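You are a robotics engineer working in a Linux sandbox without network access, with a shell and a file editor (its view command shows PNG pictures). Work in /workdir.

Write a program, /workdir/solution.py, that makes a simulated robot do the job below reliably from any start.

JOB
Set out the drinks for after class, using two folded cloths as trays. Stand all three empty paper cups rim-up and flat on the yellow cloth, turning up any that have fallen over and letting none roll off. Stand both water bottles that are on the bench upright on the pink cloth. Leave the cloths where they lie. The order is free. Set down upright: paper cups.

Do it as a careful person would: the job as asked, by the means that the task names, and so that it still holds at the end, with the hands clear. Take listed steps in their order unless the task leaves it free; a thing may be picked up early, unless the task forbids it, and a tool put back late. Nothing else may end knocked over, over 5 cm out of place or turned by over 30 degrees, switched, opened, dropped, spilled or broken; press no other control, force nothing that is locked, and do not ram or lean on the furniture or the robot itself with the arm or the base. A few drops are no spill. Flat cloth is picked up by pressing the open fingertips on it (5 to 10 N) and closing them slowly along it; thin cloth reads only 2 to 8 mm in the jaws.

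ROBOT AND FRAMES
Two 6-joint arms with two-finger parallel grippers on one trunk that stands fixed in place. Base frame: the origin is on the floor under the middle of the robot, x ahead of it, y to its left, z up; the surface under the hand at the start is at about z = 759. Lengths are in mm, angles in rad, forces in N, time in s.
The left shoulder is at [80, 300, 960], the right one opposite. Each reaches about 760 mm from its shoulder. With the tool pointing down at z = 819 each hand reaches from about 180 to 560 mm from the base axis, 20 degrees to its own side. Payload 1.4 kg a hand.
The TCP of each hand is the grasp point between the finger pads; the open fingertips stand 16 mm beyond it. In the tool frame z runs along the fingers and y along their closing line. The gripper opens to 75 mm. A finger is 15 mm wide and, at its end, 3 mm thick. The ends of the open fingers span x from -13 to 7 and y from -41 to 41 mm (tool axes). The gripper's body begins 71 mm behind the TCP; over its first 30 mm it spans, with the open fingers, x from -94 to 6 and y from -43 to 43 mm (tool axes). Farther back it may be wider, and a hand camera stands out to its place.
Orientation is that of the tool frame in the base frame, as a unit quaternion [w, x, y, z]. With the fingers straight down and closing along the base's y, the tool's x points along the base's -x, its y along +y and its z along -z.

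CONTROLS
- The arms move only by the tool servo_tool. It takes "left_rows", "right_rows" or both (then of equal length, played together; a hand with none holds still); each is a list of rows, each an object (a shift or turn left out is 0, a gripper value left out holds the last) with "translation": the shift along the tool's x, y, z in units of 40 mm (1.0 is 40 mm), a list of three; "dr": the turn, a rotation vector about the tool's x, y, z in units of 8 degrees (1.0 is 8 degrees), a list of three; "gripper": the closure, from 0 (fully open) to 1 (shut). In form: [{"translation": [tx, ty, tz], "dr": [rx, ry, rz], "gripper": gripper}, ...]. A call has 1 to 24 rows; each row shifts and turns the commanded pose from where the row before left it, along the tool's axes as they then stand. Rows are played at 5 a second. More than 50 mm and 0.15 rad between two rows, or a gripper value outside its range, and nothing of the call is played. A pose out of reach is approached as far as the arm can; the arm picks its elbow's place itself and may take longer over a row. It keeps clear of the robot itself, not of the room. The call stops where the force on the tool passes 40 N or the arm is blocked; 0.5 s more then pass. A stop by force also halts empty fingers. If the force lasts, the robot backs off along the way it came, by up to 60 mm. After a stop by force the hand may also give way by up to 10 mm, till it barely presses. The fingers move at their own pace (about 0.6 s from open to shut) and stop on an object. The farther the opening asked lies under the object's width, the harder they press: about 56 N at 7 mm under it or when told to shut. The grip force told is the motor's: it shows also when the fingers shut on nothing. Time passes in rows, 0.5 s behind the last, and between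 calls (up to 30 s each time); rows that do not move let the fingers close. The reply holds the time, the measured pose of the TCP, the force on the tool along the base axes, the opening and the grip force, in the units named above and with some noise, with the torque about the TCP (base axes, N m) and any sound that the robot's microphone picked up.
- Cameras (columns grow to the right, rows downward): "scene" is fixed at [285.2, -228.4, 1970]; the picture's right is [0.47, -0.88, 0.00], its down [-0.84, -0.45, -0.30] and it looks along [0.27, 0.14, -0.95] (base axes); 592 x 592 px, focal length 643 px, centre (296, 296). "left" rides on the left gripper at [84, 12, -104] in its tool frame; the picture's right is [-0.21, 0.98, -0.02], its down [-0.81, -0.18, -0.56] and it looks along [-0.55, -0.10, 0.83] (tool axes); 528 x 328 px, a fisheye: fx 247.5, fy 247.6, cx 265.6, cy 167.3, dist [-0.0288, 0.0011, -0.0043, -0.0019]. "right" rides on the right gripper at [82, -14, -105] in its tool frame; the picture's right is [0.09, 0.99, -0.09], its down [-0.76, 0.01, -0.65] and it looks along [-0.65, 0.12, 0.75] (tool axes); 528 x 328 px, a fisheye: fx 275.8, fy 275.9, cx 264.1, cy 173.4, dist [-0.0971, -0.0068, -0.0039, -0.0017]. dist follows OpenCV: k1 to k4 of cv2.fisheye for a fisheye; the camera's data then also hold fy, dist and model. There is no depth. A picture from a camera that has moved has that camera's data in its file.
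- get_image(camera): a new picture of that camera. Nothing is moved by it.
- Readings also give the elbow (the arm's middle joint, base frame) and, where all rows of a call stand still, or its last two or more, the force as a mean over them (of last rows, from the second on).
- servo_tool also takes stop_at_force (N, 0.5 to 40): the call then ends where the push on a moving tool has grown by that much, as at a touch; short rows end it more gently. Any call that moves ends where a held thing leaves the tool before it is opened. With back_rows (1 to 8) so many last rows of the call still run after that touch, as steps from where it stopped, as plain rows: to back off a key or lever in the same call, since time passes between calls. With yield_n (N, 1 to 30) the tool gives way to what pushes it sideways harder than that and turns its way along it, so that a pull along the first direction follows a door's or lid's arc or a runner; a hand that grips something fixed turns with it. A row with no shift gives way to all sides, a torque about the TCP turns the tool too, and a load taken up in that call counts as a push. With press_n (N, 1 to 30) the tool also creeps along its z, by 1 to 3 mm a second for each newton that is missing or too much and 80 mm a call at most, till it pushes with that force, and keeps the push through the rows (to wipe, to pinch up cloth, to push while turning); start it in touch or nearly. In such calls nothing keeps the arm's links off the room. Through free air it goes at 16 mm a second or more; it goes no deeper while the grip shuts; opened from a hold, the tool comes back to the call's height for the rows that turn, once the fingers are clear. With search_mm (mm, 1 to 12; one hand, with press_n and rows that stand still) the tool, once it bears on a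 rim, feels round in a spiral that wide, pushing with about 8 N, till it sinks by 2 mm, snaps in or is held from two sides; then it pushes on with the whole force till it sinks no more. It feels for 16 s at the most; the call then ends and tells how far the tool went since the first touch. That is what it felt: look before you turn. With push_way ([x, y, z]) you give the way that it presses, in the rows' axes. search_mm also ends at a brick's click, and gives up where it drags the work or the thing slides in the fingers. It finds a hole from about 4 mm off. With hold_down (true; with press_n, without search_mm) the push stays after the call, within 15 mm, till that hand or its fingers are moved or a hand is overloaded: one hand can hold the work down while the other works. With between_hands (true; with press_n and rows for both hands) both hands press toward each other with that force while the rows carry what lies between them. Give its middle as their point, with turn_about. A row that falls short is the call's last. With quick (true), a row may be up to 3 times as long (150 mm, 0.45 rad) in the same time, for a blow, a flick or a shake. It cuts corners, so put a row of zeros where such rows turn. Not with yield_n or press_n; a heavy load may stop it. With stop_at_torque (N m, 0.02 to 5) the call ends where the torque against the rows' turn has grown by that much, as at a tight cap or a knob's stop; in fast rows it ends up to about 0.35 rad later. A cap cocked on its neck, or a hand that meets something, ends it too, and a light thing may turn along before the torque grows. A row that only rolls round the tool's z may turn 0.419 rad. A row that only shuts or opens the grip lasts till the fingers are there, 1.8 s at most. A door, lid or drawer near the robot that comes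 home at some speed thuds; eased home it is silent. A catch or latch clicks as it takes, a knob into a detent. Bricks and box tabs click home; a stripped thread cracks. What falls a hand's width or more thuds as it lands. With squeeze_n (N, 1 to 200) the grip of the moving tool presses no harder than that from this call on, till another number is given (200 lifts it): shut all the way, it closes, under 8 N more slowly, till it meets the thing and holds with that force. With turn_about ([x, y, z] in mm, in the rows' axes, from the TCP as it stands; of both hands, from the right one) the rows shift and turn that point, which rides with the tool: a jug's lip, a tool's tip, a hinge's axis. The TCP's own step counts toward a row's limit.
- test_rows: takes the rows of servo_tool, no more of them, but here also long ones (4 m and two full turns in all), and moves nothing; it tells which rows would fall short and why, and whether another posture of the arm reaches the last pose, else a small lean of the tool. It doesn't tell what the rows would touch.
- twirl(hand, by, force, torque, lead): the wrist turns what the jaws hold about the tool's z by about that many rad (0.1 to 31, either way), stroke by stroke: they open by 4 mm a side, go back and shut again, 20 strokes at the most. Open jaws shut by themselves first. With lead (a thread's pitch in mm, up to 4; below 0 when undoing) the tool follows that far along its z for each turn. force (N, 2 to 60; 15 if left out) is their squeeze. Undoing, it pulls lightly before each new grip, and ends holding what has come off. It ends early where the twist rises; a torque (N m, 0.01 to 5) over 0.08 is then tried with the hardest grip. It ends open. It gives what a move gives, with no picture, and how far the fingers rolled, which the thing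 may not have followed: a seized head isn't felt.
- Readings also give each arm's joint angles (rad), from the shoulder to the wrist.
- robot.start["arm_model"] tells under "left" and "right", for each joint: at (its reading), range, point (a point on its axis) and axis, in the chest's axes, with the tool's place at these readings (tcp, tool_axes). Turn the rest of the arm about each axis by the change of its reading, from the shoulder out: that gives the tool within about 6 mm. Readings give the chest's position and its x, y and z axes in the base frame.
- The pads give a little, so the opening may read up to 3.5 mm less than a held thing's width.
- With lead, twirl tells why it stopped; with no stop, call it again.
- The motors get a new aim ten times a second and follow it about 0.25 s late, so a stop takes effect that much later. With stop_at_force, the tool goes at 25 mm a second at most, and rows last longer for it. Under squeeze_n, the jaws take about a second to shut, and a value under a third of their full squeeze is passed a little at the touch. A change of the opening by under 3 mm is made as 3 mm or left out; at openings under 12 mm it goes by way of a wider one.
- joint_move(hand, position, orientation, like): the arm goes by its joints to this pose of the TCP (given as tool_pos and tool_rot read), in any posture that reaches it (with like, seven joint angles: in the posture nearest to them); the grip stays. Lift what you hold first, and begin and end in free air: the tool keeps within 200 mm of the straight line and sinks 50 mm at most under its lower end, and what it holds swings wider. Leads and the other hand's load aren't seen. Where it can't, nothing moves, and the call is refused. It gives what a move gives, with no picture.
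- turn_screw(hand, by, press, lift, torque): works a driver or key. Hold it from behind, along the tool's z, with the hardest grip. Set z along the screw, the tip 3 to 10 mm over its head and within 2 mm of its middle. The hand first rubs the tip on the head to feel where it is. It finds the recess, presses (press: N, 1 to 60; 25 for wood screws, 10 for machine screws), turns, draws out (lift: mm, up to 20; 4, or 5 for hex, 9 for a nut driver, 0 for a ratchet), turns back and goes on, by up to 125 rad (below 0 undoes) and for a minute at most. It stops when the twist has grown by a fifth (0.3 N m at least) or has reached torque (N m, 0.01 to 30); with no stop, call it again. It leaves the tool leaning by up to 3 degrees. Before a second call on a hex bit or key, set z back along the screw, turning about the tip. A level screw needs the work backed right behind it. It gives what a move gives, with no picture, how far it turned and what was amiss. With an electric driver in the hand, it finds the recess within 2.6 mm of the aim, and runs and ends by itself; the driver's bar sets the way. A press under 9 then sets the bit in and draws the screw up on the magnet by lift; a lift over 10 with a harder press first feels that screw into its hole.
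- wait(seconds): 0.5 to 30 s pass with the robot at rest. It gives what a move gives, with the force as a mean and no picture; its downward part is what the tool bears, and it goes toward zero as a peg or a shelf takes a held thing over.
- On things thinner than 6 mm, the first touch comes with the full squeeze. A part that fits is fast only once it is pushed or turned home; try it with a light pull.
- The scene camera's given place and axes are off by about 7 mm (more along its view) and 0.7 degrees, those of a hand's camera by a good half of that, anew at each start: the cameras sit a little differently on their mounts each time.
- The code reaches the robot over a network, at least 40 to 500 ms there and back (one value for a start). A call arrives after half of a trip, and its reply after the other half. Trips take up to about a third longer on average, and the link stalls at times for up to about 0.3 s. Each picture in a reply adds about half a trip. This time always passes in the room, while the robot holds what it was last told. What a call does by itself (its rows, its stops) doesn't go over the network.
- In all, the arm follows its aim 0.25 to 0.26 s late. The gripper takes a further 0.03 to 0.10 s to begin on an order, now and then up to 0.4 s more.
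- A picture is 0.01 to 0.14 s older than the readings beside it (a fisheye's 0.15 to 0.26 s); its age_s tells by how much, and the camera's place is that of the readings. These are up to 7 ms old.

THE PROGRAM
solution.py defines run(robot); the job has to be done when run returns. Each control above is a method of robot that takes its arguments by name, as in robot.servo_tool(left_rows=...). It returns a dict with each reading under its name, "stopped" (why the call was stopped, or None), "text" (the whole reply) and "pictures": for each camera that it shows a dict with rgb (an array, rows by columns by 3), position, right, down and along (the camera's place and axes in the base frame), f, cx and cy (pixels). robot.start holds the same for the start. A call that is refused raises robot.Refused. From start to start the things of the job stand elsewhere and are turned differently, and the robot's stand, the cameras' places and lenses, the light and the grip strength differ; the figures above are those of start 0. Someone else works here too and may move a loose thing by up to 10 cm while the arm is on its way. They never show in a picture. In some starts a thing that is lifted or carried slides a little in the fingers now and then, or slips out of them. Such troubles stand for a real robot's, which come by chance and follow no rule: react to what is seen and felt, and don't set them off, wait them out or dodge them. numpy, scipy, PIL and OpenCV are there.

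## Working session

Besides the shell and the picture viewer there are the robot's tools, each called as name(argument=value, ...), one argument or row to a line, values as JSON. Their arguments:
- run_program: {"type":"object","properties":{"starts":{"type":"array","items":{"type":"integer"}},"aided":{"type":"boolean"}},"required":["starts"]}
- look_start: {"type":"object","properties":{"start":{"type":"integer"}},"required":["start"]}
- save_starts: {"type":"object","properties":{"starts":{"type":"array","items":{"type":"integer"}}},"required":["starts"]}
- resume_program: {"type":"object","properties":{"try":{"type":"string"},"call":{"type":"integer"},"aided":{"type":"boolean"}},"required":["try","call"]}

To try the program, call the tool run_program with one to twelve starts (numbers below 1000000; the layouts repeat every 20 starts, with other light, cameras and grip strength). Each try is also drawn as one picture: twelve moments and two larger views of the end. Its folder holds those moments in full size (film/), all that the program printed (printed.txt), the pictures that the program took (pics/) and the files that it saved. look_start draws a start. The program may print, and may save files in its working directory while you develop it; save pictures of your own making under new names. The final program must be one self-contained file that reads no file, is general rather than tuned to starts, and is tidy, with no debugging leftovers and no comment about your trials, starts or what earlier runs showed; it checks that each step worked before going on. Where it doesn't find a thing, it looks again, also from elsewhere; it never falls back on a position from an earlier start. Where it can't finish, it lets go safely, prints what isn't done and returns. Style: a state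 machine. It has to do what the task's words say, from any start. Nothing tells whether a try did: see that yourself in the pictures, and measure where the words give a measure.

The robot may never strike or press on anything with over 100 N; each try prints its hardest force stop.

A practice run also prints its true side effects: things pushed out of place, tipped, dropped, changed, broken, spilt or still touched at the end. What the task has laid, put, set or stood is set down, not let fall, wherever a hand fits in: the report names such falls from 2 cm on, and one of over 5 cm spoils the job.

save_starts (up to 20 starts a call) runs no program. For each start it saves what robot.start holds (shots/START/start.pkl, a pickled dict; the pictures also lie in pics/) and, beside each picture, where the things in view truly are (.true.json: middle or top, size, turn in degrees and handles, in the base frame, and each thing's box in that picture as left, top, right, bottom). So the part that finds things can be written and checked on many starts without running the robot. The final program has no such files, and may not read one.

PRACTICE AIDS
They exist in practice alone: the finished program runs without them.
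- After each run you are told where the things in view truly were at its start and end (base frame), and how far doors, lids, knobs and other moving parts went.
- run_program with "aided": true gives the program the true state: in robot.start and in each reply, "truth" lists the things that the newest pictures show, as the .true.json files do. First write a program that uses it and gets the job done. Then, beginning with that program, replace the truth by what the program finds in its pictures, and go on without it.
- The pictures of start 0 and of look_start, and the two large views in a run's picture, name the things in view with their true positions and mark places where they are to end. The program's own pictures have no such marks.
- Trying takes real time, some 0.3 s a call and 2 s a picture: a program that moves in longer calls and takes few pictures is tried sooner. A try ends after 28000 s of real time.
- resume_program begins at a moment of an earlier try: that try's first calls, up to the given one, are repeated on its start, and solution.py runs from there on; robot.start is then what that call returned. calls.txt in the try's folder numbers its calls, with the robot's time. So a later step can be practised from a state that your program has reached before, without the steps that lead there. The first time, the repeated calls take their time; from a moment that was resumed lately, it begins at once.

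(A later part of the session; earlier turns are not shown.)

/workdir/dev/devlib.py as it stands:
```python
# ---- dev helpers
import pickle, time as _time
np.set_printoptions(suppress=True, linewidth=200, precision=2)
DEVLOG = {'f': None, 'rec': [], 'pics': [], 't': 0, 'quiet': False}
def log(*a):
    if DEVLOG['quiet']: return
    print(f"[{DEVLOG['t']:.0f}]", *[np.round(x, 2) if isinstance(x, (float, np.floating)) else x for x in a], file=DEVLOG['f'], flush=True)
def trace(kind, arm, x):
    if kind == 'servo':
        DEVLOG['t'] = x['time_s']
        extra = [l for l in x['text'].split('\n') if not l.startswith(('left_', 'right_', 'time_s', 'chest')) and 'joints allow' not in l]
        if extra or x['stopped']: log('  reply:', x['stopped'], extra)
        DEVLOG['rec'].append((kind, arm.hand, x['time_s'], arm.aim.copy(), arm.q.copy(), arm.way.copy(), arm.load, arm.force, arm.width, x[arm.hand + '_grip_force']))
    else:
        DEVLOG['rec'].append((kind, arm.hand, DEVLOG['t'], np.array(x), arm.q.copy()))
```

run_program(
  starts=[1,2,4,5,6,7,8,9,11,13,14,15],
  aided=true,
)

```text
start 1: the program ran to its end; ended at 99 s after 53 calls; force stops 0; side effects: none; picture: runs/008_start1/film.png
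truly, at the start (base frame, mm): paper cup middle [545.0, 320.0, 800.0], turned 73.0 degrees; folded cleaning cloth middle [384.0, 350.0, 770.0]; paper cup middle [567.0, -121.0, 800.0], turned 76.0 degrees; paper cup middle [694.0, 39.0, 819.0], turned 77.0 degrees; water bottle middle [627.0, 261.0, 867.0], turned 13.0 degrees; folded cleaning cloth middle [438.0, -28.0, 770.0]; water bottle middle [681.0, -143.0, 867.0], turned -138.0 degrees; chalk block middle [626.0, -353.0, 781.0], turned 0.0 degrees; lid middle [681.0, -143.0, 971.0], turned -138.0 degrees; plate post middle [644.0, 759.0, 846.0], turned -43.0 degrees
truly, at the end (base frame, mm): paper cup middle [545.0, 320.0, 800.0], turned 73.0 degrees; folded cleaning cloth middle [384.0, 350.0, 770.0]; paper cup middle [567.0, -121.0, 800.0], turned 76.0 degrees; paper cup middle [694.0, 39.0, 819.0], turned 77.0 degrees; water bottle middle [627.0, 261.0, 867.0], turned 13.0 degrees; folded cleaning cloth middle [438.0, -28.0, 770.0]; water bottle middle [681.0, -143.0, 867.0], turned -138.0 degrees; lid middle [627.0, 261.0, 971.0], turned 13.0 degrees; chalk block middle [626.0, -353.0, 781.0], turned 0.0 degrees; lid middle [681.0, -143.0, 971.0], turned -138.0 degrees
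truly, parts that move: silver collar handle turns from 0 (shut) to 42 (open) degrees: -0 at the start, -0 to -0 on the way, -0 at the end; silver collar handle turns from 0 (shut) to 42 (open) degrees: -0 at the start, -0 to -0 on the way, -0 at the end; silver collar handle turns from 0 (shut) to 42 (open) degrees: 0 at the start, 0 to 0 on the way, 0 at the end; silver collar handle turns from 0 (shut) to 42 (open) degrees: -0 at the start, -0 to -0 on the way, -0 at the end; cream box front latch turns from 0 (shut) to 100 (open) degrees: 30 at the start, 30 to 30 on the way, 30 at the end; silver collar handle turns from 0 (shut) to 42 (open) degrees: -0 at the start, -0 to -0 on the way, -0 at the end; grey lid handle slides from 0 (shut) to 12 (open) mm: -0 at the start, -0 to -0 on the way, -0 at the end

start 2: the program ran to its end; ended at 112 s after 53 calls; force stops 0; side effects: none; picture: runs/008_start2/film.png
truly, at the start (base frame, mm): paper cup middle [675.0, 181.0, 793.0], turned 8.0 degrees; folded cleaning cloth middle [438.0, 408.0, 765.0]; paper cup middle [614.0, -279.0, 793.0], turned 48.0 degrees; paper cup middle [602.0, -5.0, 813.0], turned -2.0 degrees; water bottle middle [562.0, 224.0, 862.0], turned 84.0 degrees; folded cleaning cloth middle [444.0, 2.0, 765.0]; water bottle middle [504.0, -176.0, 862.0], turned 46.0 degrees; chalk block middle [479.0, -420.0, 786.0], turned 5.0 degrees; lid middle [504.0, -176.0, 966.0], turned 46.0 degrees; lid middle [562.0, 224.0, 966.0], turned 84.0 degrees; cream box front latch middle [755.0, -149.0, 908.0], turned to 30.0 degrees (shut 0.0, open 100.0); grey lid handle middle [761.0, -483.0, 773.0], slid to -0.0 (shut 0.0, open 12.0); box lid middle [761.0, -483.0,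 767.0], turned -40.0 degrees; silver collar handle middle [801.0, 167.0, 779.0], turned to -0.0 degrees (shut 0.0, open 42.0); spring collar middle [799.0, 188.0, 773.0], turned 132.0 degrees; sponge middle [579.0, -696.0, 772.0]
truly, at the end (base frame, mm): paper cup middle [675.0, 181.0, 793.0], turned 8.0 degrees; folded cleaning cloth middle [438.0, 408.0, 765.0]; paper cup middle [614.0, -279.0, 793.0], turned 48.0 degrees; paper cup middle [602.0, -5.0, 813.0], turned -2.0 degrees; water bottle middle [562.0, 224.0, 862.0], turned 84.0 degrees; folded cleaning cloth middle [444.0, 2.0, 765.0]; water bottle middle [504.0, -176.0, 862.0], turned 46.0 degrees; lid middle [504.0, -176.0, 966.0], turned 46.0 degrees; lid middle [562.0, 224.0, 966.0], turned 84.0 degrees; chalk block middle [479.0, -420.0, 786.0], turned 5.0 degrees
truly, parts that move: cream box front latch turns from 0 (shut) to 100 (open) degrees: 30 at the start, 30 to 30 on the way, 30 at the end; grey lid handle slides from 0 (shut) to 12 (open) mm: -0 at the start, -0 to -0 on the way, -0 at the end; silver collar handle turns from 0 (shut) to 42 (open) degrees: -0 at the start, -0 to -0 on the way, -0 at the end; silver collar handle turns from 0 (shut) to 42 (open) degrees: -0 at the start, -0 to -0 on the way, -0 at the end; silver collar handle turns from 0 (shut) to 42 (open) degrees: -0 at the start, -0 to -0 on the way, -0 at the end; silver collar handle turns from 0 (shut) to 42 (open) degrees: 0 at the start, 0 to 0 on the way, 0 at the end; silver collar handle turns from 0 (shut) to 42 (open) degrees: -0 at the start, -0 to -0 on the way, -0 at the end

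start 4: the program ran to its end; ended at 106 s after 53 calls; force stops 0; side effects: none; picture: runs/008_start4/film.png
truly, at the start (base frame, mm): paper cup middle [532.0, 184.0, 808.0], turned -98.0 degrees; folded cleaning cloth middle [405.0, -23.0, 777.0]; paper cup middle [741.0, -182.0, 807.0], turned -137.0 degrees; paper cup middle [658.0, -15.0, 821.0], turned 168.0 degrees; water bottle middle [633.0, 156.0, 874.0], turned 84.0 degrees; folded cleaning cloth middle [472.0, 404.0, 777.0]; water bottle middle [660.0, -120.0, 874.0], turned -3.0 degrees; chalk block middle [616.0, -280.0, 788.0], turned 44.0 degrees; lid middle [633.0, 156.0, 978.0], turned 84.0 degrees; lid middle [660.0, -120.0, 978.0], turned -3.0 degrees; silver collar handle middle [789.0, 260.0, 790.0], turned to -0.0 degrees (shut 0.0, open 42.0); spring collar middle [784.0, 281.0, 785.0], turned 139.0 degrees; sponge middle [653.0, -646.0, 784.0]
truly, at the end (base frame, mm): paper cup middle [532.0, 184.0, 808.0], turned -98.0 degrees; folded cleaning cloth middle [405.0, -23.0, 777.0]; paper cup middle [741.0, -182.0, 807.0], turned -137.0 degrees; paper cup middle [658.0, -15.0, 821.0], turned 168.0 degrees; water bottle middle [633.0, 156.0, 874.0], turned 84.0 degrees; folded cleaning cloth middle [472.0, 404.0, 777.0]; water bottle middle [660.0, -120.0, 874.0], turned -3.0 degrees; lid middle [633.0, 156.0, 978.0], turned 84.0 degrees; chalk block middle [616.0, -280.0, 788.0], turned 44.0 degrees; lid middle [660.0, -120.0, 978.0], turned -3.0 degrees
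truly, parts that move: silver collar handle turns from 0 (shut) to 42 (open) degrees: -0 at the start, -0 to -0 on the way, -0 at the end; silver collar handle turns from 0 (shut) to 42 (open) degrees: -0 at the start, -0 to -0 on the way, -0 at the end; silver collar handle turns from 0 (shut) to 42 (open) degrees: -0 at the start, -0 to -0 on the way, -0 at the end; silver collar handle turns from 0 (shut) to 42 (open) degrees: 0 at the start, 0 to 0 on the way, 0 at the end; silver collar handle turns from 0 (shut) to 42 (open) degrees: -0 at the start, -0 to -0 on the way, -0 at the end; cream box front latch turns from 0 (shut) to 100 (open) degrees: 30 at the start, 30 to 30 on the way, 30 at the end; grey lid handle slides from 0 (shut) to 12 (open) mm: -0 at the start, -0 to -0 on the way, -0 at the end

start 5: the program ran to its end; ended at 103 s after 53 calls; force stops 0; side effects: none; picture: runs/008_start5/film.png
truly, at the start (base frame, mm): paper cup middle [696.0, -5.0, 790.0], turned -9.0 degrees; folded cleaning cloth middle [335.0, -134.0, 763.0]; paper cup middle [454.0, -131.0, 806.0], turned -129.0 degrees; paper cup middle [639.0, -152.0, 806.0], turned -147.0 degrees; water bottle middle [588.0, 17.0, 860.0], turned -73.0 degrees; folded cleaning cloth middle [407.0, 342.0, 763.0]; water bottle middle [501.0, -204.0, 860.0], turned -126.0 degrees; lid middle [501.0, -204.0, 963.0], turned -126.0 degrees; chalk block middle [548.0, -444.0, 796.0], turned -9.0 degrees; lid middle [588.0, 17.0, 963.0], turned -73.0 degrees; cream box front latch middle [803.0, -257.0, 905.0], turned to 30.0 degrees (shut 0.0, open 100.0); sponge middle [537.0, -685.0, 769.0]; silver collar handle middle [781.0, 144.0, 776.0], turned to -0.0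 degrees (shut 0.0, open 42.0); spring collar middle [778.0, 165.0, 770.0], turned 137.0 degrees
truly, at the end (base frame, mm): paper cup middle [696.0, -5.0, 790.0], turned -9.0 degrees; folded cleaning cloth middle [335.0, -134.0, 763.0]; paper cup middle [454.0, -131.0, 806.0], turned -129.0 degrees; paper cup middle [639.0, -152.0, 806.0], turned -147.0 degrees; water bottle middle [588.0, 17.0, 860.0], turned -73.0 degrees; folded cleaning cloth middle [407.0, 342.0, 763.0]; water bottle middle [501.0, -204.0, 860.0], turned -126.0 degrees; lid middle [501.0, -204.0, 963.0], turned -126.0 degrees; chalk block middle [548.0, -444.0, 796.0], turned -9.0 degrees
truly, parts that move: cream box front latch turns from 0 (shut) to 100 (open) degrees: 30 at the start, 30 to 30 on the way, 30 at the end; silver collar handle turns from 0 (shut) to 42 (open) degrees: -0 at the start, -0 to -0 on the way, -0 at the end; silver collar handle turns from 0 (shut) to 42 (open) degrees: -0 at the start, -0 to -0 on the way, -0 at the end; silver collar handle turns from 0 (shut) to 42 (open) degrees: -0 at the start, -0 to -0 on the way, -0 at the end; silver collar handle turns from 0 (shut) to 42 (open) degrees: 0 at the start, 0 to 0 on the way, 0 at the end; silver collar handle turns from 0 (shut) to 42 (open) degrees: -0 at the start, -0 to -0 on the way, -0 at the end; grey lid handle slides from 0 (shut) to 12 (open) mm: -0 at the start, -0 to -0 on the way, -0 at the end

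start 6: the program ran to its end; ended at 96 s after 53 calls; force stops 0; side effects: none; picture: runs/008_start6/film.png
truly, at the start (base frame, mm): 
truly, at the end (base frame, mm): 
truly, parts that move: cream box front latch turns from 0 (shut) to 100 (open) degrees: 30 at the start, 30 to 30 on the way, 30 at the end; silver collar handle turns from 0 (shut) to 42 (open) degrees: -0 at the start, -0 to -0 on the way, -0 at the end; silver collar handle turns from 0 (shut) to 42 (open) degrees: -0 at the start, -0 to -0 on the way, -0 at the end; silver collar handle turns from 0 (shut) to 42 (open) degrees: -0 at the start, -0 to -0 on the way, -0 at the end

start 7: the program ran to its end; ended at 95 s after 53 calls; force stops 0; side effects: none; picture: runs/008_start7/film.png
truly, at the start (base frame, mm): paper cup middle [677.0, -124.0, 798.0], turned 23.0 degrees; folded cleaning cloth middle [444.0, -172.0, 769.0]; paper cup middle [741.0, -241.0, 812.0], turned 17.0 degrees; paper cup middle [613.0, -166.0, 812.0], turned 87.0 degrees; water bottle middle [622.0, 9.0, 866.0], turned 178.0 degrees; folded cleaning cloth middle [434.0, 355.0, 769.0]; water bottle middle [712.0, -314.0, 866.0], turned 94.0 degrees; chalk block middle [585.0, -382.0, 779.0], turned -29.0 degrees; lid middle [712.0, -314.0, 969.0], turned 94.0 degrees; cream box front latch middle [773.0, -337.0, 912.0], turned to 30.0 degrees (shut 0.0, open 100.0); lid middle [622.0, 9.0, 969.0], turned 178.0 degrees
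truly, at the end (base frame, mm): paper cup middle [677.0, -124.0, 798.0], turned 23.0 degrees; folded cleaning cloth middle [444.0, -172.0, 769.0]; paper cup middle [741.0, -241.0, 812.0], turned 17.0 degrees; paper cup middle [613.0, -166.0, 812.0], turned 87.0 degrees; water bottle middle [622.0, 9.0, 866.0], turned 178.0 degrees; folded cleaning cloth middle [434.0, 355.0, 769.0]; water bottle middle [712.0, -314.0, 866.0], turned 94.0 degrees; chalk block middle [585.0, -382.0, 779.0], turned -29.0 degrees; lid middle [712.0, -314.0, 969.0], turned 94.0 degrees
truly, parts that move: cream box front latch turns from 0 (shut) to 100 (open) degrees: 30 at the start, 30 to 30 on the way, 30 at the end; silver collar handle turns from 0 (shut) to 42 (open) degrees: -0 at the start, -0 to -0 on the way, -0 at the end; silver collar handle turns from 0 (shut) to 42 (open) degrees: -0 at the start, -0 to -0 on the way, -0 at the end; silver collar handle turns from 0 (shut) to 42 (open) degrees: -0 at the start, -0 to -0 on the way, -0 at the end; silver collar handle turns from 0 (shut) to 42 (open) degrees: -0 at the start, -0 to -0 on the way, -0 at the end; silver collar handle turns from 0 (shut) to 42 (open) degrees: 0 at the start, 0 to 0 on the way, 0 at the end; grey lid handle slides from 0 (shut) to 12 (open) mm: -0 at the start, -0 to -0 on the way, -0 at the end

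start 8: the program ran to its end; ended at 109 s after 53 calls; force stops 0; side effects: none; picture: runs/008_start8/film.png
truly, at the start (base frame, mm): paper cup middle [625.0, 137.0, 794.0], turned -115.0 degrees; folded cleaning cloth middle [396.0, -7.0, 768.0]; paper cup middle [776.0, -117.0, 794.0], turned -30.0 degrees; paper cup middle [742.0, -32.0, 818.0], turned 66.0 degrees; water bottle middle [726.0, 112.0, 865.0], turned -4.0 degrees; folded cleaning cloth middle [527.0, 341.0, 768.0]; water bottle middle [729.0, -231.0, 865.0], turned 100.0 degrees; chalk block middle [610.0, -365.0, 801.0], turned -10.0 degrees; lid middle [729.0, -231.0, 968.0], turned 100.0 degrees; lid middle [726.0, 112.0, 968.0], turned -4.0 degrees
truly, at the end (base frame, mm): paper cup middle [625.0, 137.0, 794.0], turned -115.0 degrees; folded cleaning cloth middle [396.0, -7.0, 768.0]; paper cup middle [776.0, -117.0, 794.0], turned -30.0 degrees; paper cup middle [742.0, -32.0, 818.0], turned 66.0 degrees; water bottle middle [726.0, 112.0, 865.0], turned -4.0 degrees; folded cleaning cloth middle [527.0, 341.0, 768.0]; water bottle middle [729.0, -231.0, 865.0], turned 100.0 degrees; chalk block middle [610.0, -365.0, 801.0], turned -10.0 degrees; lid middle [729.0, -231.0, 968.0], turned 100.0 degrees
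truly, parts that move: silver collar handle turns from 0 (shut) to 42 (open) degrees: -0 at the start, -0 to -0 on the way, -0 at the end; silver collar handle turns from 0 (shut) to 42 (open) degrees: -0 at the start, -0 to -0 on the way, -0 at the end; silver collar handle turns from 0 (shut) to 42 (open) degrees: -0 at the start, -0 to -0 on the way, -0 at the end; cream box front latch turns from 0 (shut) to 100 (open) degrees: 30 at the start, 30 to 30 on the way, 30 at the end

start 9: the program ran to its end; ended at 110 s after 53 calls; force stops 0; side effects: none; picture: runs/008_start9/film.png
truly, at the start (base frame, mm): paper cup middle [566.0, 345.0, 791.0], turned 54.0 degrees; folded cleaning cloth middle [345.0, 411.0, 763.0]; paper cup middle [743.0, -114.0, 792.0], turned -168.0 degrees; paper cup middle [672.0, 120.0, 810.0], turned -128.0 degrees; water bottle middle [651.0, 309.0, 860.0], turned 16.0 degrees; folded cleaning cloth middle [392.0, 94.0, 763.0]; water bottle middle [670.0, -20.0, 860.0], turned -7.0 degrees; chalk block middle [591.0, -309.0, 796.0], turned -42.0 degrees; sponge middle [674.0, -506.0, 770.0]; lid middle [670.0, -20.0, 963.0], turned -7.0 degrees; plate post middle [591.0, 810.0, 838.0], turned -132.0 degrees
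truly, at the end (base frame, mm): paper cup middle [566.0, 345.0, 791.0], turned 54.0 degrees; folded cleaning cloth middle [345.0, 411.0, 763.0]; paper cup middle [743.0, -114.0, 792.0], turned -168.0 degrees; paper cup middle [672.0, 120.0, 810.0], turned -128.0 degrees; water bottle middle [651.0, 309.0, 860.0], turned 16.0 degrees; folded cleaning cloth middle [392.0, 94.0, 763.0]; water bottle middle [670.0, -20.0, 860.0], turned -7.0 degrees; lid middle [651.0, 309.0, 963.0], turned 16.0 degrees; chalk block middle [591.0, -309.0, 796.0], turned -42.0 degrees
truly, parts that move: silver collar handle turns from 0 (shut) to 42 (open) degrees: -0 at the start, -0 to -0 on the way, -0 at the end; silver collar handle turns from 0 (shut) to 42 (open) degrees: -0 at the start, -0 to -0 on the way, -0 at the end; silver collar handle turns from 0 (shut) to 42 (open) degrees: -0 at the start, -0 to -0 on the way, -0 at the end; silver collar handle turns from 0 (shut) to 42 (open) degrees: 0 at the start, 0 to 0 on the way, 0 at the end; silver collar handle turns from 0 (shut) to 42 (open) degrees: -0 at the start, -0 to -0 on the way, -0 at the end; cream box front latch turns from 0 (shut) to 100 (open) degrees: 30 at the start, 30 to 30 on the way, 30 at the end; grey lid handle slides from 0 (shut) to 12 (open) mm: -0 at the start, -0 to -0 on the way, -0 at the end

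start 11: the program ran to its end; ended at 108 s after 53 calls; force stops 0; side effects: none; picture: runs/008_start11/film.png
truly, at the start (base frame, mm): paper cup middle [620.0, 285.0, 789.0], turned -16.0 degrees; folded cleaning cloth middle [463.0, 407.0, 760.0]; paper cup middle [438.0, -82.0, 789.0], turned -82.0 degrees; paper cup middle [626.0, 36.0, 806.0], turned 87.0 degrees; water bottle middle [670.0, 133.0, 857.0], turned -73.0 degrees; folded cleaning cloth middle [439.0, 78.0, 760.0]; water bottle middle [527.0, -71.0, 857.0], turned -65.0 degrees; lid middle [527.0, -71.0, 961.0], turned -65.0 degrees; chalk block middle [673.0, -239.0, 771.0], turned -19.0 degrees; lid middle [670.0, 133.0, 961.0], turned -73.0 degrees; silver collar handle middle [829.0, 305.0, 773.0], turned to -0.0 degrees (shut 0.0, open 42.0); spring collar middle [822.0, 325.0, 768.0], turned 145.0 degrees; sponge middle [766.0, -535.0, 767.0]
truly, at the end (base frame, mm): paper cup middle [620.0, 285.0, 789.0], turned -16.0 degrees; folded cleaning cloth middle [463.0, 407.0, 760.0]; paper cup middle [438.0, -82.0, 789.0], turned -82.0 degrees; paper cup middle [626.0, 36.0, 806.0], turned 87.0 degrees; water bottle middle [670.0, 133.0, 857.0], turned -73.0 degrees; folded cleaning cloth middle [439.0, 78.0, 760.0]; water bottle middle [527.0, -71.0, 857.0], turned -65.0 degrees; lid middle [527.0, -71.0, 961.0], turned -65.0 degrees; lid middle [670.0, 133.0, 961.0], turned -73.0 degrees
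truly, parts that move: silver collar handle turns from 0 (shut) to 42 (open) degrees: -0 at the start, -0 to -0 on the way, -0 at the end; silver collar handle turns from 0 (shut) to 42 (open) degrees: -0 at the start, -0 to -0 on the way, -0 at the end; silver collar handle turns from 0 (shut) to 42 (open) degrees: -0 at the start, -0 to -0 on the way, -0 at the end; silver collar handle turns from 0 (shut) to 42 (open) degrees: 0 at the start, 0 to 0 on the way, 0 at the end; cream box front latch turns from 0 (shut) to 100 (open) degrees: 30 at the start, 30 to 30 on the way, 30 at the end; silver collar handle turns from 0 (shut) to 42 (open) degrees: -0 at the start, -0 to -0 on the way, -0 at the end

start 13: the program ran to its end; ended at 102 s after 53 calls; force stops 0; side effects: none; picture: runs/008_start13/film.png
truly, at the start (base frame, mm): paper cup middle [729.0, 231.0, 826.0], turned 174.0 degrees; folded cleaning cloth middle [446.0, 27.0, 779.0]; paper cup middle [458.0, -136.0, 804.0], turned -149.0 degrees; paper cup middle [724.0, 23.0, 825.0], turned -21.0 degrees; water bottle middle [653.0, 250.0, 876.0], turned 167.0 degrees; folded cleaning cloth middle [481.0, 360.0, 779.0]; water bottle middle [503.0, -215.0, 876.0], turned -146.0 degrees; lid middle [503.0, -215.0, 979.0], turned -146.0 degrees; chalk block middle [655.0, -325.0, 789.0], turned -35.0 degrees; lid middle [653.0, 250.0, 979.0], turned 167.0 degrees; sponge middle [618.0, -600.0, 786.0]
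truly, at the end (base frame, mm): paper cup middle [729.0, 231.0, 826.0], turned 174.0 degrees; folded cleaning cloth middle [446.0, 27.0, 779.0]; paper cup middle [458.0, -136.0, 804.0], turned -149.0 degrees; paper cup middle [724.0, 23.0, 825.0], turned -21.0 degrees; water bottle middle [653.0, 250.0, 876.0], turned 167.0 degrees; folded cleaning cloth middle [481.0, 360.0, 779.0]; water bottle middle [503.0, -215.0, 876.0], turned -146.0 degrees; lid middle [503.0, -215.0, 979.0], turned -146.0 degrees; lid middle [653.0, 250.0, 979.0], turned 167.0 degrees; chalk block middle [655.0, -325.0, 789.0], turned -35.0 degrees; sponge middle [618.0, -600.0, 786.0]
truly, parts that move: silver collar handle turns from 0 (shut) to 42 (open) degrees: -0 at the start, -0 to -0 on the way, -0 at the end; silver collar handle turns from 0 (shut) to 42 (open) degrees: -0 at the start, -0 to -0 on the way, -0 at the end; silver collar handle turns from 0 (shut) to 42 (open) degrees: -0 at the start, -0 to -0 on the way, -0 at the end; cream box front latch turns from 0 (shut) to 100 (open) degrees: 30 at the start, 30 to 30 on the way, 30 at the end; grey lid handle slides from 0 (shut) to 12 (open) mm: -0 at the start, -0 to -0 on the way, -0 at the end; silver collar handle turns from 0 (shut) to 42 (open) degrees: -0 at the start, -0 to -0 on the way, -0 at the end

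start 14: the program ran to its end; ended at 104 s after 53 calls; force stops 0; side effects: none; picture: runs/008_start14/film.png
truly, at the start (base frame, mm): paper cup middle [686.0, 258.0, 814.0], turned -100.0 degrees; folded cleaning cloth middle [457.0, 36.0, 764.0]; paper cup middle [650.0, -244.0, 818.0], turned -76.0 degrees; paper cup middle [673.0, -47.0, 814.0], turned 130.0 degrees; water bottle middle [659.0, 183.0, 861.0], turned -84.0 degrees; folded cleaning cloth middle [440.0, 325.0, 764.0]; water bottle middle [678.0, -182.0, 861.0], turned -71.0 degrees; chalk block middle [627.0, -325.0, 785.0], turned 23.0 degrees; lid middle [659.0, 183.0, 965.0], turned -84.0 degrees; lid middle [678.0, -182.0, 965.0], turned -71.0 degrees; cream box front latch middle [840.0, -239.0, 907.0], turned to 30.0 degrees (shut 0.0, open 100.0)
truly, at the end (base frame, mm): paper cup middle [686.0, 258.0, 814.0], turned -100.0 degrees; folded cleaning cloth middle [457.0, 36.0, 764.0]; paper cup middle [650.0, -244.0, 818.0], turned -76.0 degrees; paper cup middle [673.0, -47.0, 814.0], turned 130.0 degrees; water bottle middle [659.0, 183.0, 861.0], turned -84.0 degrees; folded cleaning cloth middle [440.0, 325.0, 764.0]; water bottle middle [678.0, -182.0, 861.0], turned -71.0 degrees; lid middle [659.0, 183.0, 965.0], turned -84.0 degrees; chalk block middle [627.0, -325.0, 785.0], turned 23.0 degrees; lid middle [678.0, -182.0, 965.0], turned -71.0 degrees
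truly, parts that move: cream box front latch turns from 0 (shut) to 100 (open) degrees: 30 at the start, 30 to 30 on the way, 30 at the end; silver collar handle turns from 0 (shut) to 42 (open) degrees: -0 at the start, -0 to -0 on the way, -0 at the end; silver collar handle turns from 0 (shut) to 42 (open) degrees: -0 at the start, -0 to -0 on the way, -0 at the end; silver collar handle turns from 0 (shut) to 42 (open) degrees: -0 at the start, -0 to -0 on the way, -0 at the end; silver collar handle turns from 0 (shut) to 42 (open) degrees: -0 at the start, -0 to -0 on the way, -0 at the end; grey lid handle slides from 0 (shut) to 12 (open) mm: -0 at the start, -0 to -0 on the way, -0 at the end

start 15: the program ran to its end; ended at 97 s after 53 calls; force stops 0; side effects: none; picture: runs/008_start15/film.png
truly, at the start (base frame, mm): paper cup middle [480.0, 152.0, 795.0], turned 43.0 degrees; folded cleaning cloth middle [339.0, -18.0, 769.0]; paper cup middle [592.0, -198.0, 795.0], turned 76.0 degrees; paper cup middle [638.0, -66.0, 820.0], turned -69.0 degrees; water bottle middle [596.0, 70.0, 866.0], turned -20.0 degrees; folded cleaning cloth middle [323.0, 412.0, 769.0]; water bottle middle [503.0, -165.0, 866.0], turned 137.0 degrees; chalk block middle [520.0, -293.0, 802.0], turned -52.0 degrees; lid middle [503.0, -165.0, 969.0], turned 137.0 degrees; lid middle [596.0, 70.0, 969.0], turned -20.0 degrees; sponge middle [568.0, -586.0, 776.0]; silver collar handle middle [790.0, 244.0, 782.0], turned to -0.0 degrees (shut 0.0, open 42.0); spring collar middle [787.0, 265.0, 777.0], turned 138.0 degrees; grey lid handle middle [777.0, -463.0, 777.0], slid to -0.0 (shut 0.0, open 12.0); box lid middle [777.0, -463.0, 770.0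], turned -13.0 degrees
truly, at the end (base frame, mm): paper cup middle [480.0, 152.0, 795.0], turned 43.0 degrees; folded cleaning cloth middle [339.0, -18.0, 769.0]; paper cup middle [592.0, -198.0, 795.0], turned 76.0 degrees; paper cup middle [638.0, -66.0, 820.0], turned -69.0 degrees; water bottle middle [596.0, 70.0, 866.0], turned -20.0 degrees; folded cleaning cloth middle [323.0, 412.0, 769.0]; water bottle middle [503.0, -165.0, 866.0], turned 137.0 degrees; lid middle [503.0, -165.0, 969.0], turned 137.0 degrees; chalk block middle [520.0, -293.0, 802.0], turned -52.0 degrees; sponge middle [568.0, -586.0, 776.0]; lid middle [596.0, 70.0, 969.0], turned -20.0 degrees
truly, parts that move: silver collar handle turns from 0 (shut) to 42 (open) degrees: -0 at the start, -0 to -0 on the way, -0 at the end; grey lid handle slides from 0 (shut) to 12 (open) mm: -0 at the start, -0 to -0 on the way, -0 at the end; silver collar handle turns from 0 (shut) to 42 (open) degrees: -0 at the start, -0 to -0 on the way, -0 at the end; silver collar handle turns from 0 (shut) to 42 (open) degrees: -0 at the start, -0 to -0 on the way, -0 at the end; silver collar handle turns from 0 (shut) to 42 (open) degrees: 0 at the start, 0 to 0 on the way, 0 at the end; cream box front latch turns from 0 (shut) to 100 (open) degrees: 30 at the start, 30 to 30 on the way, 30 at the end; silver collar handle turns from 0 (shut) to 42 (open) degrees: -0 at the start, -0 to -0 on the way, -0 at the end
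```

```bash
cd /workdir && cat build.py && cat src/10_kin.py && cat src/20_arm.py
```

```text
import sys,glob,re
# python3 build.py [tail.py]  -> dev build;  python3 build.py final -> clean build
arg=sys.argv[1] if len(sys.argv)>1 else None
src='\n\n\n'.join(open(f).read().strip('\n') for f in sorted(glob.glob('/workdir/src/*.py')))+'\n'
if arg=='final':
    src=''.join(l for l in src.splitlines(True) if '#DEV' not in l)
    open('/workdir/solution.py','w').write(src)
else:
    src+='\n\n'+open('/workdir/dev/devlib.py').read()
    open('/workdir/dev/lib.py','w').write(src)
    if arg: open('/workdir/solution.py','w').write(src+'\n\n'+open(arg).read())
"""Stand three paper cups on the yellow cloth and two bottles on the pink one.

The hands' cameras survey the bench. Its speckles tie the pictures together,
which calibrates the arms and gives a map on which later pictures are located.
Cups and bottles are fitted as solids of revolution. A planner picks grips,
hands and stops on the way, and a state machine (Job) moves one thing at a
time, looking before and after each step.

Lengths are in mm, angles in rad. Everything is in the base frame.
"""
import heapq
import itertools

import cv2
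import numpy as np
from scipy import ndimage
from scipy.optimize import least_squares
from scipy.spatial.transform import Rotation

DEG = np.pi / 180
UP = np.array([0.0, 0.0, 1.0])
HANDS = ("left", "right")
SIDE = {"left": 1.0, "right": -1.0}
OTHER = {"left": "right", "right": "left"}


# ---------------------------------------------------------------- geometry

def norm(v):
    return np.sqrt(np.sum(np.square(v), axis=-1))


def unit(v):
    v = np.asarray(v, float)
    return v / np.maximum(norm(v), 1e-9)[..., None]


def turn(axis, angle):
    """Rotation matrices about the x (0), y (1) or z (2) axis."""
    angle = np.asarray(angle, float)
    i, j = (axis + 1) % 3, (axis + 2) % 3
    R = np.zeros(angle.shape + (3, 3))
    R[..., axis, axis] = 1
    R[..., i, i] = R[..., j, j] = np.cos(angle)
    R[..., j, i] = np.sin(angle)
    R[..., i, j] = -R[..., j, i]
    return R


def rot_exp(vector):
    return cv2.Rodrigues(np.array(vector, float))[0]


def rot_log(R):
    return Rotation.from_matrix(R).as_rotvec()


def transposed(R):
    return np.swapaxes(R, -1, -2)


def frame_along(axis):
    """A rotation whose z is `axis`; its x points as far up as it can."""
    hint = UP if abs(axis[2]) < 0.9 else np.array([1.0, 0.0, 0.0])
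    x = unit(hint - axis * (hint @ axis))
    return np.column_stack([x, np.cross(axis, x), axis])


def angle_between(a, b):
    return float(np.arccos(np.clip(unit(a) @ unit(b), -1, 1)))


# -------------------------------------------------------------- kinematics
# Joints: base yaw, shoulder, elbow, wrist pitch, wrist yaw, roll.

SHOULDER_OFFSET, UPPER_ARM, WRIST = 20.0, 264.0, 74.0
FOREARM = np.array([-60.0, 0.0, 245.0])
WRIST_TO_TCP = np.array([44.0, 0.0, 166.3])
Q_MIN = np.array([-1.9, -1.45, 0.46, -1.48, -1.45, -2.0])
Q_MAX = np.array([1.9, 2.0, 2.9, 1.48, 1.45, 2.0])
JAW_MAX = 75.0


def arm_root(hand):
    return np.array([60.0, 300.0 * SIDE[hand], 960.0])


def mirrored(hand, q):
    """A posture of the left arm, for either arm."""
    s = SIDE[hand]
    return np.asarray(q, float) * [s, 1, 1, 1, s, s]


def links(hand, q):
    """Places and axes of shoulder, elbow, wrist pitch, wrist yaw and TCP."""
    q = np.asarray(q, float)
    R0 = turn(2, q[..., 0])
    R1 = R0 @ turn(1, q[..., 1])
    R2 = R1 @ turn(1, q[..., 2])
    R3 = R2 @ turn(1, q[..., 3])
    R4 = R3 @ turn(0, -q[..., 4])
    R5 = R4 @ turn(2, q[..., 5])
    p1 = arm_root(hand) + SHOULDER_OFFSET * R0[..., 0]
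    p2 = p1 + UPPER_ARM * R1[..., 2]
    p3 = p2 + R2 @ FOREARM
    p4 = p3 + WRIST * R3[..., 2]
    return (p1, p2, p3, p4, p4 + R5 @ WRIST_TO_TCP), (R1, R2, R3, R4, R5)


def fk(hand, q):
    places, axes = links(hand, q)
    return places[-1], axes[-1]


def ik(hand, p, R):
    """Joints for tool poses; beyond reach the elbow comes out below its range."""
    w = p - R @ WRIST_TO_TCP - arm_root(hand)
    yaw = np.arctan2(w[..., 1], w[..., 0])
    M = turn(2, -yaw) @ R
    side = np.arcsin(np.clip(M[..., 1, 2], -1, 1))
    pitch = np.arctan2(M[..., 0, 2], M[..., 2, 2]) % (2 * np.pi)
    N = transposed(turn(1, pitch) @ turn(0, -side)) @ M
    roll = np.arctan2(N[..., 1, 0], N[..., 0, 0])
    out = np.hypot(w[..., 0], w[..., 1]) - SHOULDER_OFFSET - WRIST * np.sin(pitch)
    high = w[..., 2] - WRIST * np.cos(pitch)
    fore = norm(FOREARM)
    bend = np.arccos(np.clip((out**2 + high**2 - UPPER_ARM**2 - fore**2)
                             / (2 * UPPER_ARM * fore), -1, 1))
    shoulder = np.arctan2(out, high) - np.arctan2(fore * np.sin(bend),
                                                  UPPER_ARM + fore * np.cos(bend))
    elbow = bend + np.arctan2(-FOREARM[0], FOREARM[2])
    return np.stack([yaw, shoulder, elbow, pitch - shoulder - elbow, side, roll], -1)


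def joint_room(q):
    return np.minimum(q - Q_MIN, Q_MAX - q).min(-1)


def joint_torques(hand, q, load=0.0):
    """Rough torques (N m) that gravity puts on the joints, `load` N at the TCP."""
    (p1, p2, p3, p4, tcp), (R1, _, R3, _, R5) = links(hand, q)
    weights = [(14, (p1 + p2) / 2), (10, (p2 + p3) / 2), (4.5, p4),
               (9, p4 + 70 * R5[..., 2]), (load, tcp)]
    joints = [(p1, R1[..., 1]), (p2, R1[..., 1]), (p3, R1[..., 1]),
              (p4, -R3[..., 0]), (p4, R5[..., 2])]
    torque = np.zeros(np.shape(q))
    for k, (pivot, axis) in enumerate(joints):
        lever = sum(w * (at - pivot) for w, at in weights[k:]) / 1000
        torque[..., k + 1] = lever[..., 0] * axis[..., 1] - lever[..., 1] * axis[..., 0]
    return torque
# ------------------------------------------------------------------ motion

class Stopped(Exception):
    """A move ended before its last row."""


class Arm:
    """Moves one soft arm along joint paths.

    A joint trails its aim by an amount that depends on its load and on the way
    it last turned. That lead is learnt from the readings and added to the aim.
    """

    # Per joint: constant, sag per N m, friction, friction per N m, sag per
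    # N m of payload (degrees).
    LEAD = [[0, 0, 0.2, 0, 0], [0, -0.04, 0.3, 0.06, -0.5], [0, 0.05, 0.3, 0.06, -0.5],
            [0, -0.1, 0.3, 0.15, -2], [0, 0, 0.3, 0.1, -2], [0, 0, 0.3, 0.1, -2]]
    LEAD_DOUBT = [[0.2, 0, 0.1, 0, 0], [0.4, 0.05, 0.2, 0.03, 0.5], [0.4, 0.1, 0.2, 0.05, 0.5],
                  [0.4, 0.3, 0.2, 0.1, 2], [0.3, 0.3, 0.2, 0.1, 2], [0.3, 0, 0.2, 0.1, 2]]
    TOLERANCE = np.array([0.07, 0.08, 0.11, 0.16, 0.22, 0.4]) * DEG

    def __init__(self, robot, hand):
        self.robot, self.hand = robot, hand
        self.lead = np.array(self.LEAD, float) * DEG
        self.doubt = np.array([np.diag(d) for d in (np.array(self.LEAD_DOUBT) * DEG) ** 2])
        self.way = np.zeros(6)       # the way each joint was last driven
        self.play = np.zeros(6)      # the side of its gear play that it rests on
        self.load = 0.0
        self.q = None
        self.read(robot.start)
        self.aim = self.q.copy()

    def read(self, reply):
        j, s = reply[self.hand + "_joint angles"], SIDE[self.hand]
        q = np.array([-s * j[0], j[1], j[3], j[4], s * (j[5] - np.pi / 2), -s * j[6]])
        if self.q is not None:
            self.play = np.clip(self.play + (q - self.q) / (0.14 * DEG), -1, 1)
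        self.q = q
        self.width = reply[self.hand + "_width"]
        self.force = np.array(reply[self.hand + "_force"])

    def features(self, q, way):
        own = joint_torques(self.hand, q)
        full = joint_torques(self.hand, q, self.load)
        return np.stack([np.ones_like(own), own, way, way * np.abs(full), full - own], -1)

    def lead_at(self, q, way):
        return (self.features(q, way) * self.lead).sum(-1)

    def learn(self, sliding):
        """Kalman update of the lead of the joints that turned up to the end."""
        features = self.features(self.q, self.way)
        for j in np.flatnonzero(sliding):
            f, P = features[j], self.doubt[j]
            P[0, 0] += (0.06 * DEG) ** 2
            gain = P @ f / (f @ P @ f + (0.12 * DEG) ** 2)
            self.lead[j] += gain * (self.aim[j] - self.q[j] - f @ self.lead[j])
            P -= np.outer(gain, f @ P)

    def send(self, aims, opening=None, **options):
        """Play joint aims, one a row."""
        aims = np.clip(aims, Q_MIN - [0, 0, 0.1, 0.045, 0.05, 0.05], Q_MAX + 0.045)
        p, R = fk(self.hand, np.vstack([self.aim, aims]))
        parts = np.maximum(norm(np.diff(p, axis=0)) / 47,
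                           norm(rot_log(transposed(R[:-1]) @ R[1:])) / 0.145).astype(int) + 1
        aims = np.concatenate([np.linspace(a, b, n + 1)[1:]
                               for a, b, n in zip([self.aim, *aims], aims, parts)])
        p, R = fk(self.hand, np.vstack([self.aim, aims]))
        rows = [{"translation": (R[i].T @ (p[i + 1] - p[i]) / 40).tolist(),
                 "dr": (rot_log(R[i].T @ R[i + 1]) / (8 * DEG)).tolist()}
                for i in range(len(aims))]
        if opening is not None:
            rows[0]["gripper"] = float(np.clip(1 - opening / JAW_MAX, 0, 1))
        for i in range(0, len(rows), 24):
            reply = self.robot.servo_tool(**{self.hand + "_rows": rows[i:i + 24]}, **options)
            self.read(reply)
            self.aim = aims[min(i + 24, len(rows)) - 1].copy()
            trace('servo', self, reply)  #DEV
            if reply["stopped"] or "out of reach" in reply["text"]:
                self.aim, self.way = self.q.copy(), np.zeros(6)
                raise Stopped(reply["stopped"] or "out of reach")

    def anchor(self):
        """Make the robot's commanded pose the one that is kept here. In free air only."""
        self.aim = np.clip(self.aim, Q_MIN, Q_MAX)
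        p, R = fk(self.hand, self.aim)
        q, s = self.aim.tolist(), SIDE[self.hand]
        try:
            self.read(self.robot.joint_move(
                hand=self.hand, position=p.tolist(),
                orientation=np.roll(Rotation.from_matrix(R).as_quat(), 1).tolist(),
                like=[-s * q[0], q[1], 0.0, q[2], q[3], s * q[4] + np.pi / 2, -s * q[5]]))
        except self.robot.Refused:
            log('anchor refused')  #DEV
            return

    def follow(self, path, speed=30.0, opening=None, **options):
        """Go through the postures of `path` at `speed` mm a row, easing in and out."""
        path = np.vstack([self.q, path])
        fine = np.concatenate([np.linspace(a, b, 12, endpoint=False)
                               for a, b in zip(path, path[1:])] + [path[-1:]])
        p, R = fk(self.hand, fine)
        steps = np.max([norm(np.diff(p, axis=0)),
                        280 * norm(rot_log(transposed(R[:-1]) @ R[1:])),
                        200 * np.abs(np.diff(fine, axis=0)).max(1)], axis=0)
        along = np.r_[0, np.cumsum(steps + 1e-6)]
        marks = [0.0]
        while marks[-1] < along[-1]:
            rest = along[-1] - marks[-1]
            marks.append(marks[-1] + min(speed, 0.25 * speed + marks[-1], 1.0 + 0.45 * rest))
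        track = np.column_stack([np.interp(marks, along, column) for column in fine.T])
        way, turned, aims = self.way.copy(), self.q.copy(), []
        driven = np.zeros(6, bool)
        for q in track[1:]:
            moves = np.abs(q - turned) > self.TOLERANCE
            way[moves] = np.sign(q - turned)[moves]
            turned[moves] = q[moves]
            driven |= moves
            aims.append(q + self.lead_at(q, way * np.where(driven, 1, 0.5)))
        self.way = way
        before = self.q
        self.send(np.array(aims), opening, **options)
        sliding = driven & (np.abs(self.q - before) > 2 * self.TOLERANCE)
        self.play[sliding] = way[sliding]
        trace('follow', self, path[-1])  #DEV
        self.learn(sliding)

    def settle(self, goal, within=1.2, tries=9):
        """Nudge the aim until the TCP reads `within` mm of its place at `goal`."""
        p_goal, R_goal = fk(self.hand, goal)

        def miss(q):
            p, R = fk(self.hand, q)
            return np.concatenate([p_goal - p, 40 * rot_log(R_goal @ transposed(R))], -1)

        J = (miss(goal) - miss(goal + 1e-4 * np.eye(6))).T / 1e-4
        error, least = miss(self.q), 0.0
        for _ in range(tries):
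            if norm(error[:3]) < within and norm(error[3:]) < within:
                break
            nudge = error * max(0.85, least / norm(error))
            step = np.linalg.solve(J.T @ J + 25**2 * np.eye(6), J.T @ nudge)
            before = self.q
            self.send(np.linspace(self.aim, self.aim + step, 3 + int(norm(nudge) / 4))[1:])
            moved = np.abs(self.q - before) > self.TOLERANCE
            self.way[moved] = np.sign(self.q - before)[moved]
            gained = (error - miss(self.q)) @ unit(error)
            least = 2.2 if gained < 0.3 * norm(error) else 0.0
            error = miss(self.q)
            trace('settle', self, goal)  #DEV
        return norm(error[:3])

    def jaws(self, opening, squeeze=200):
        self.send(np.tile(self.aim, (5, 1)), opening, squeeze_n=squeeze)
```

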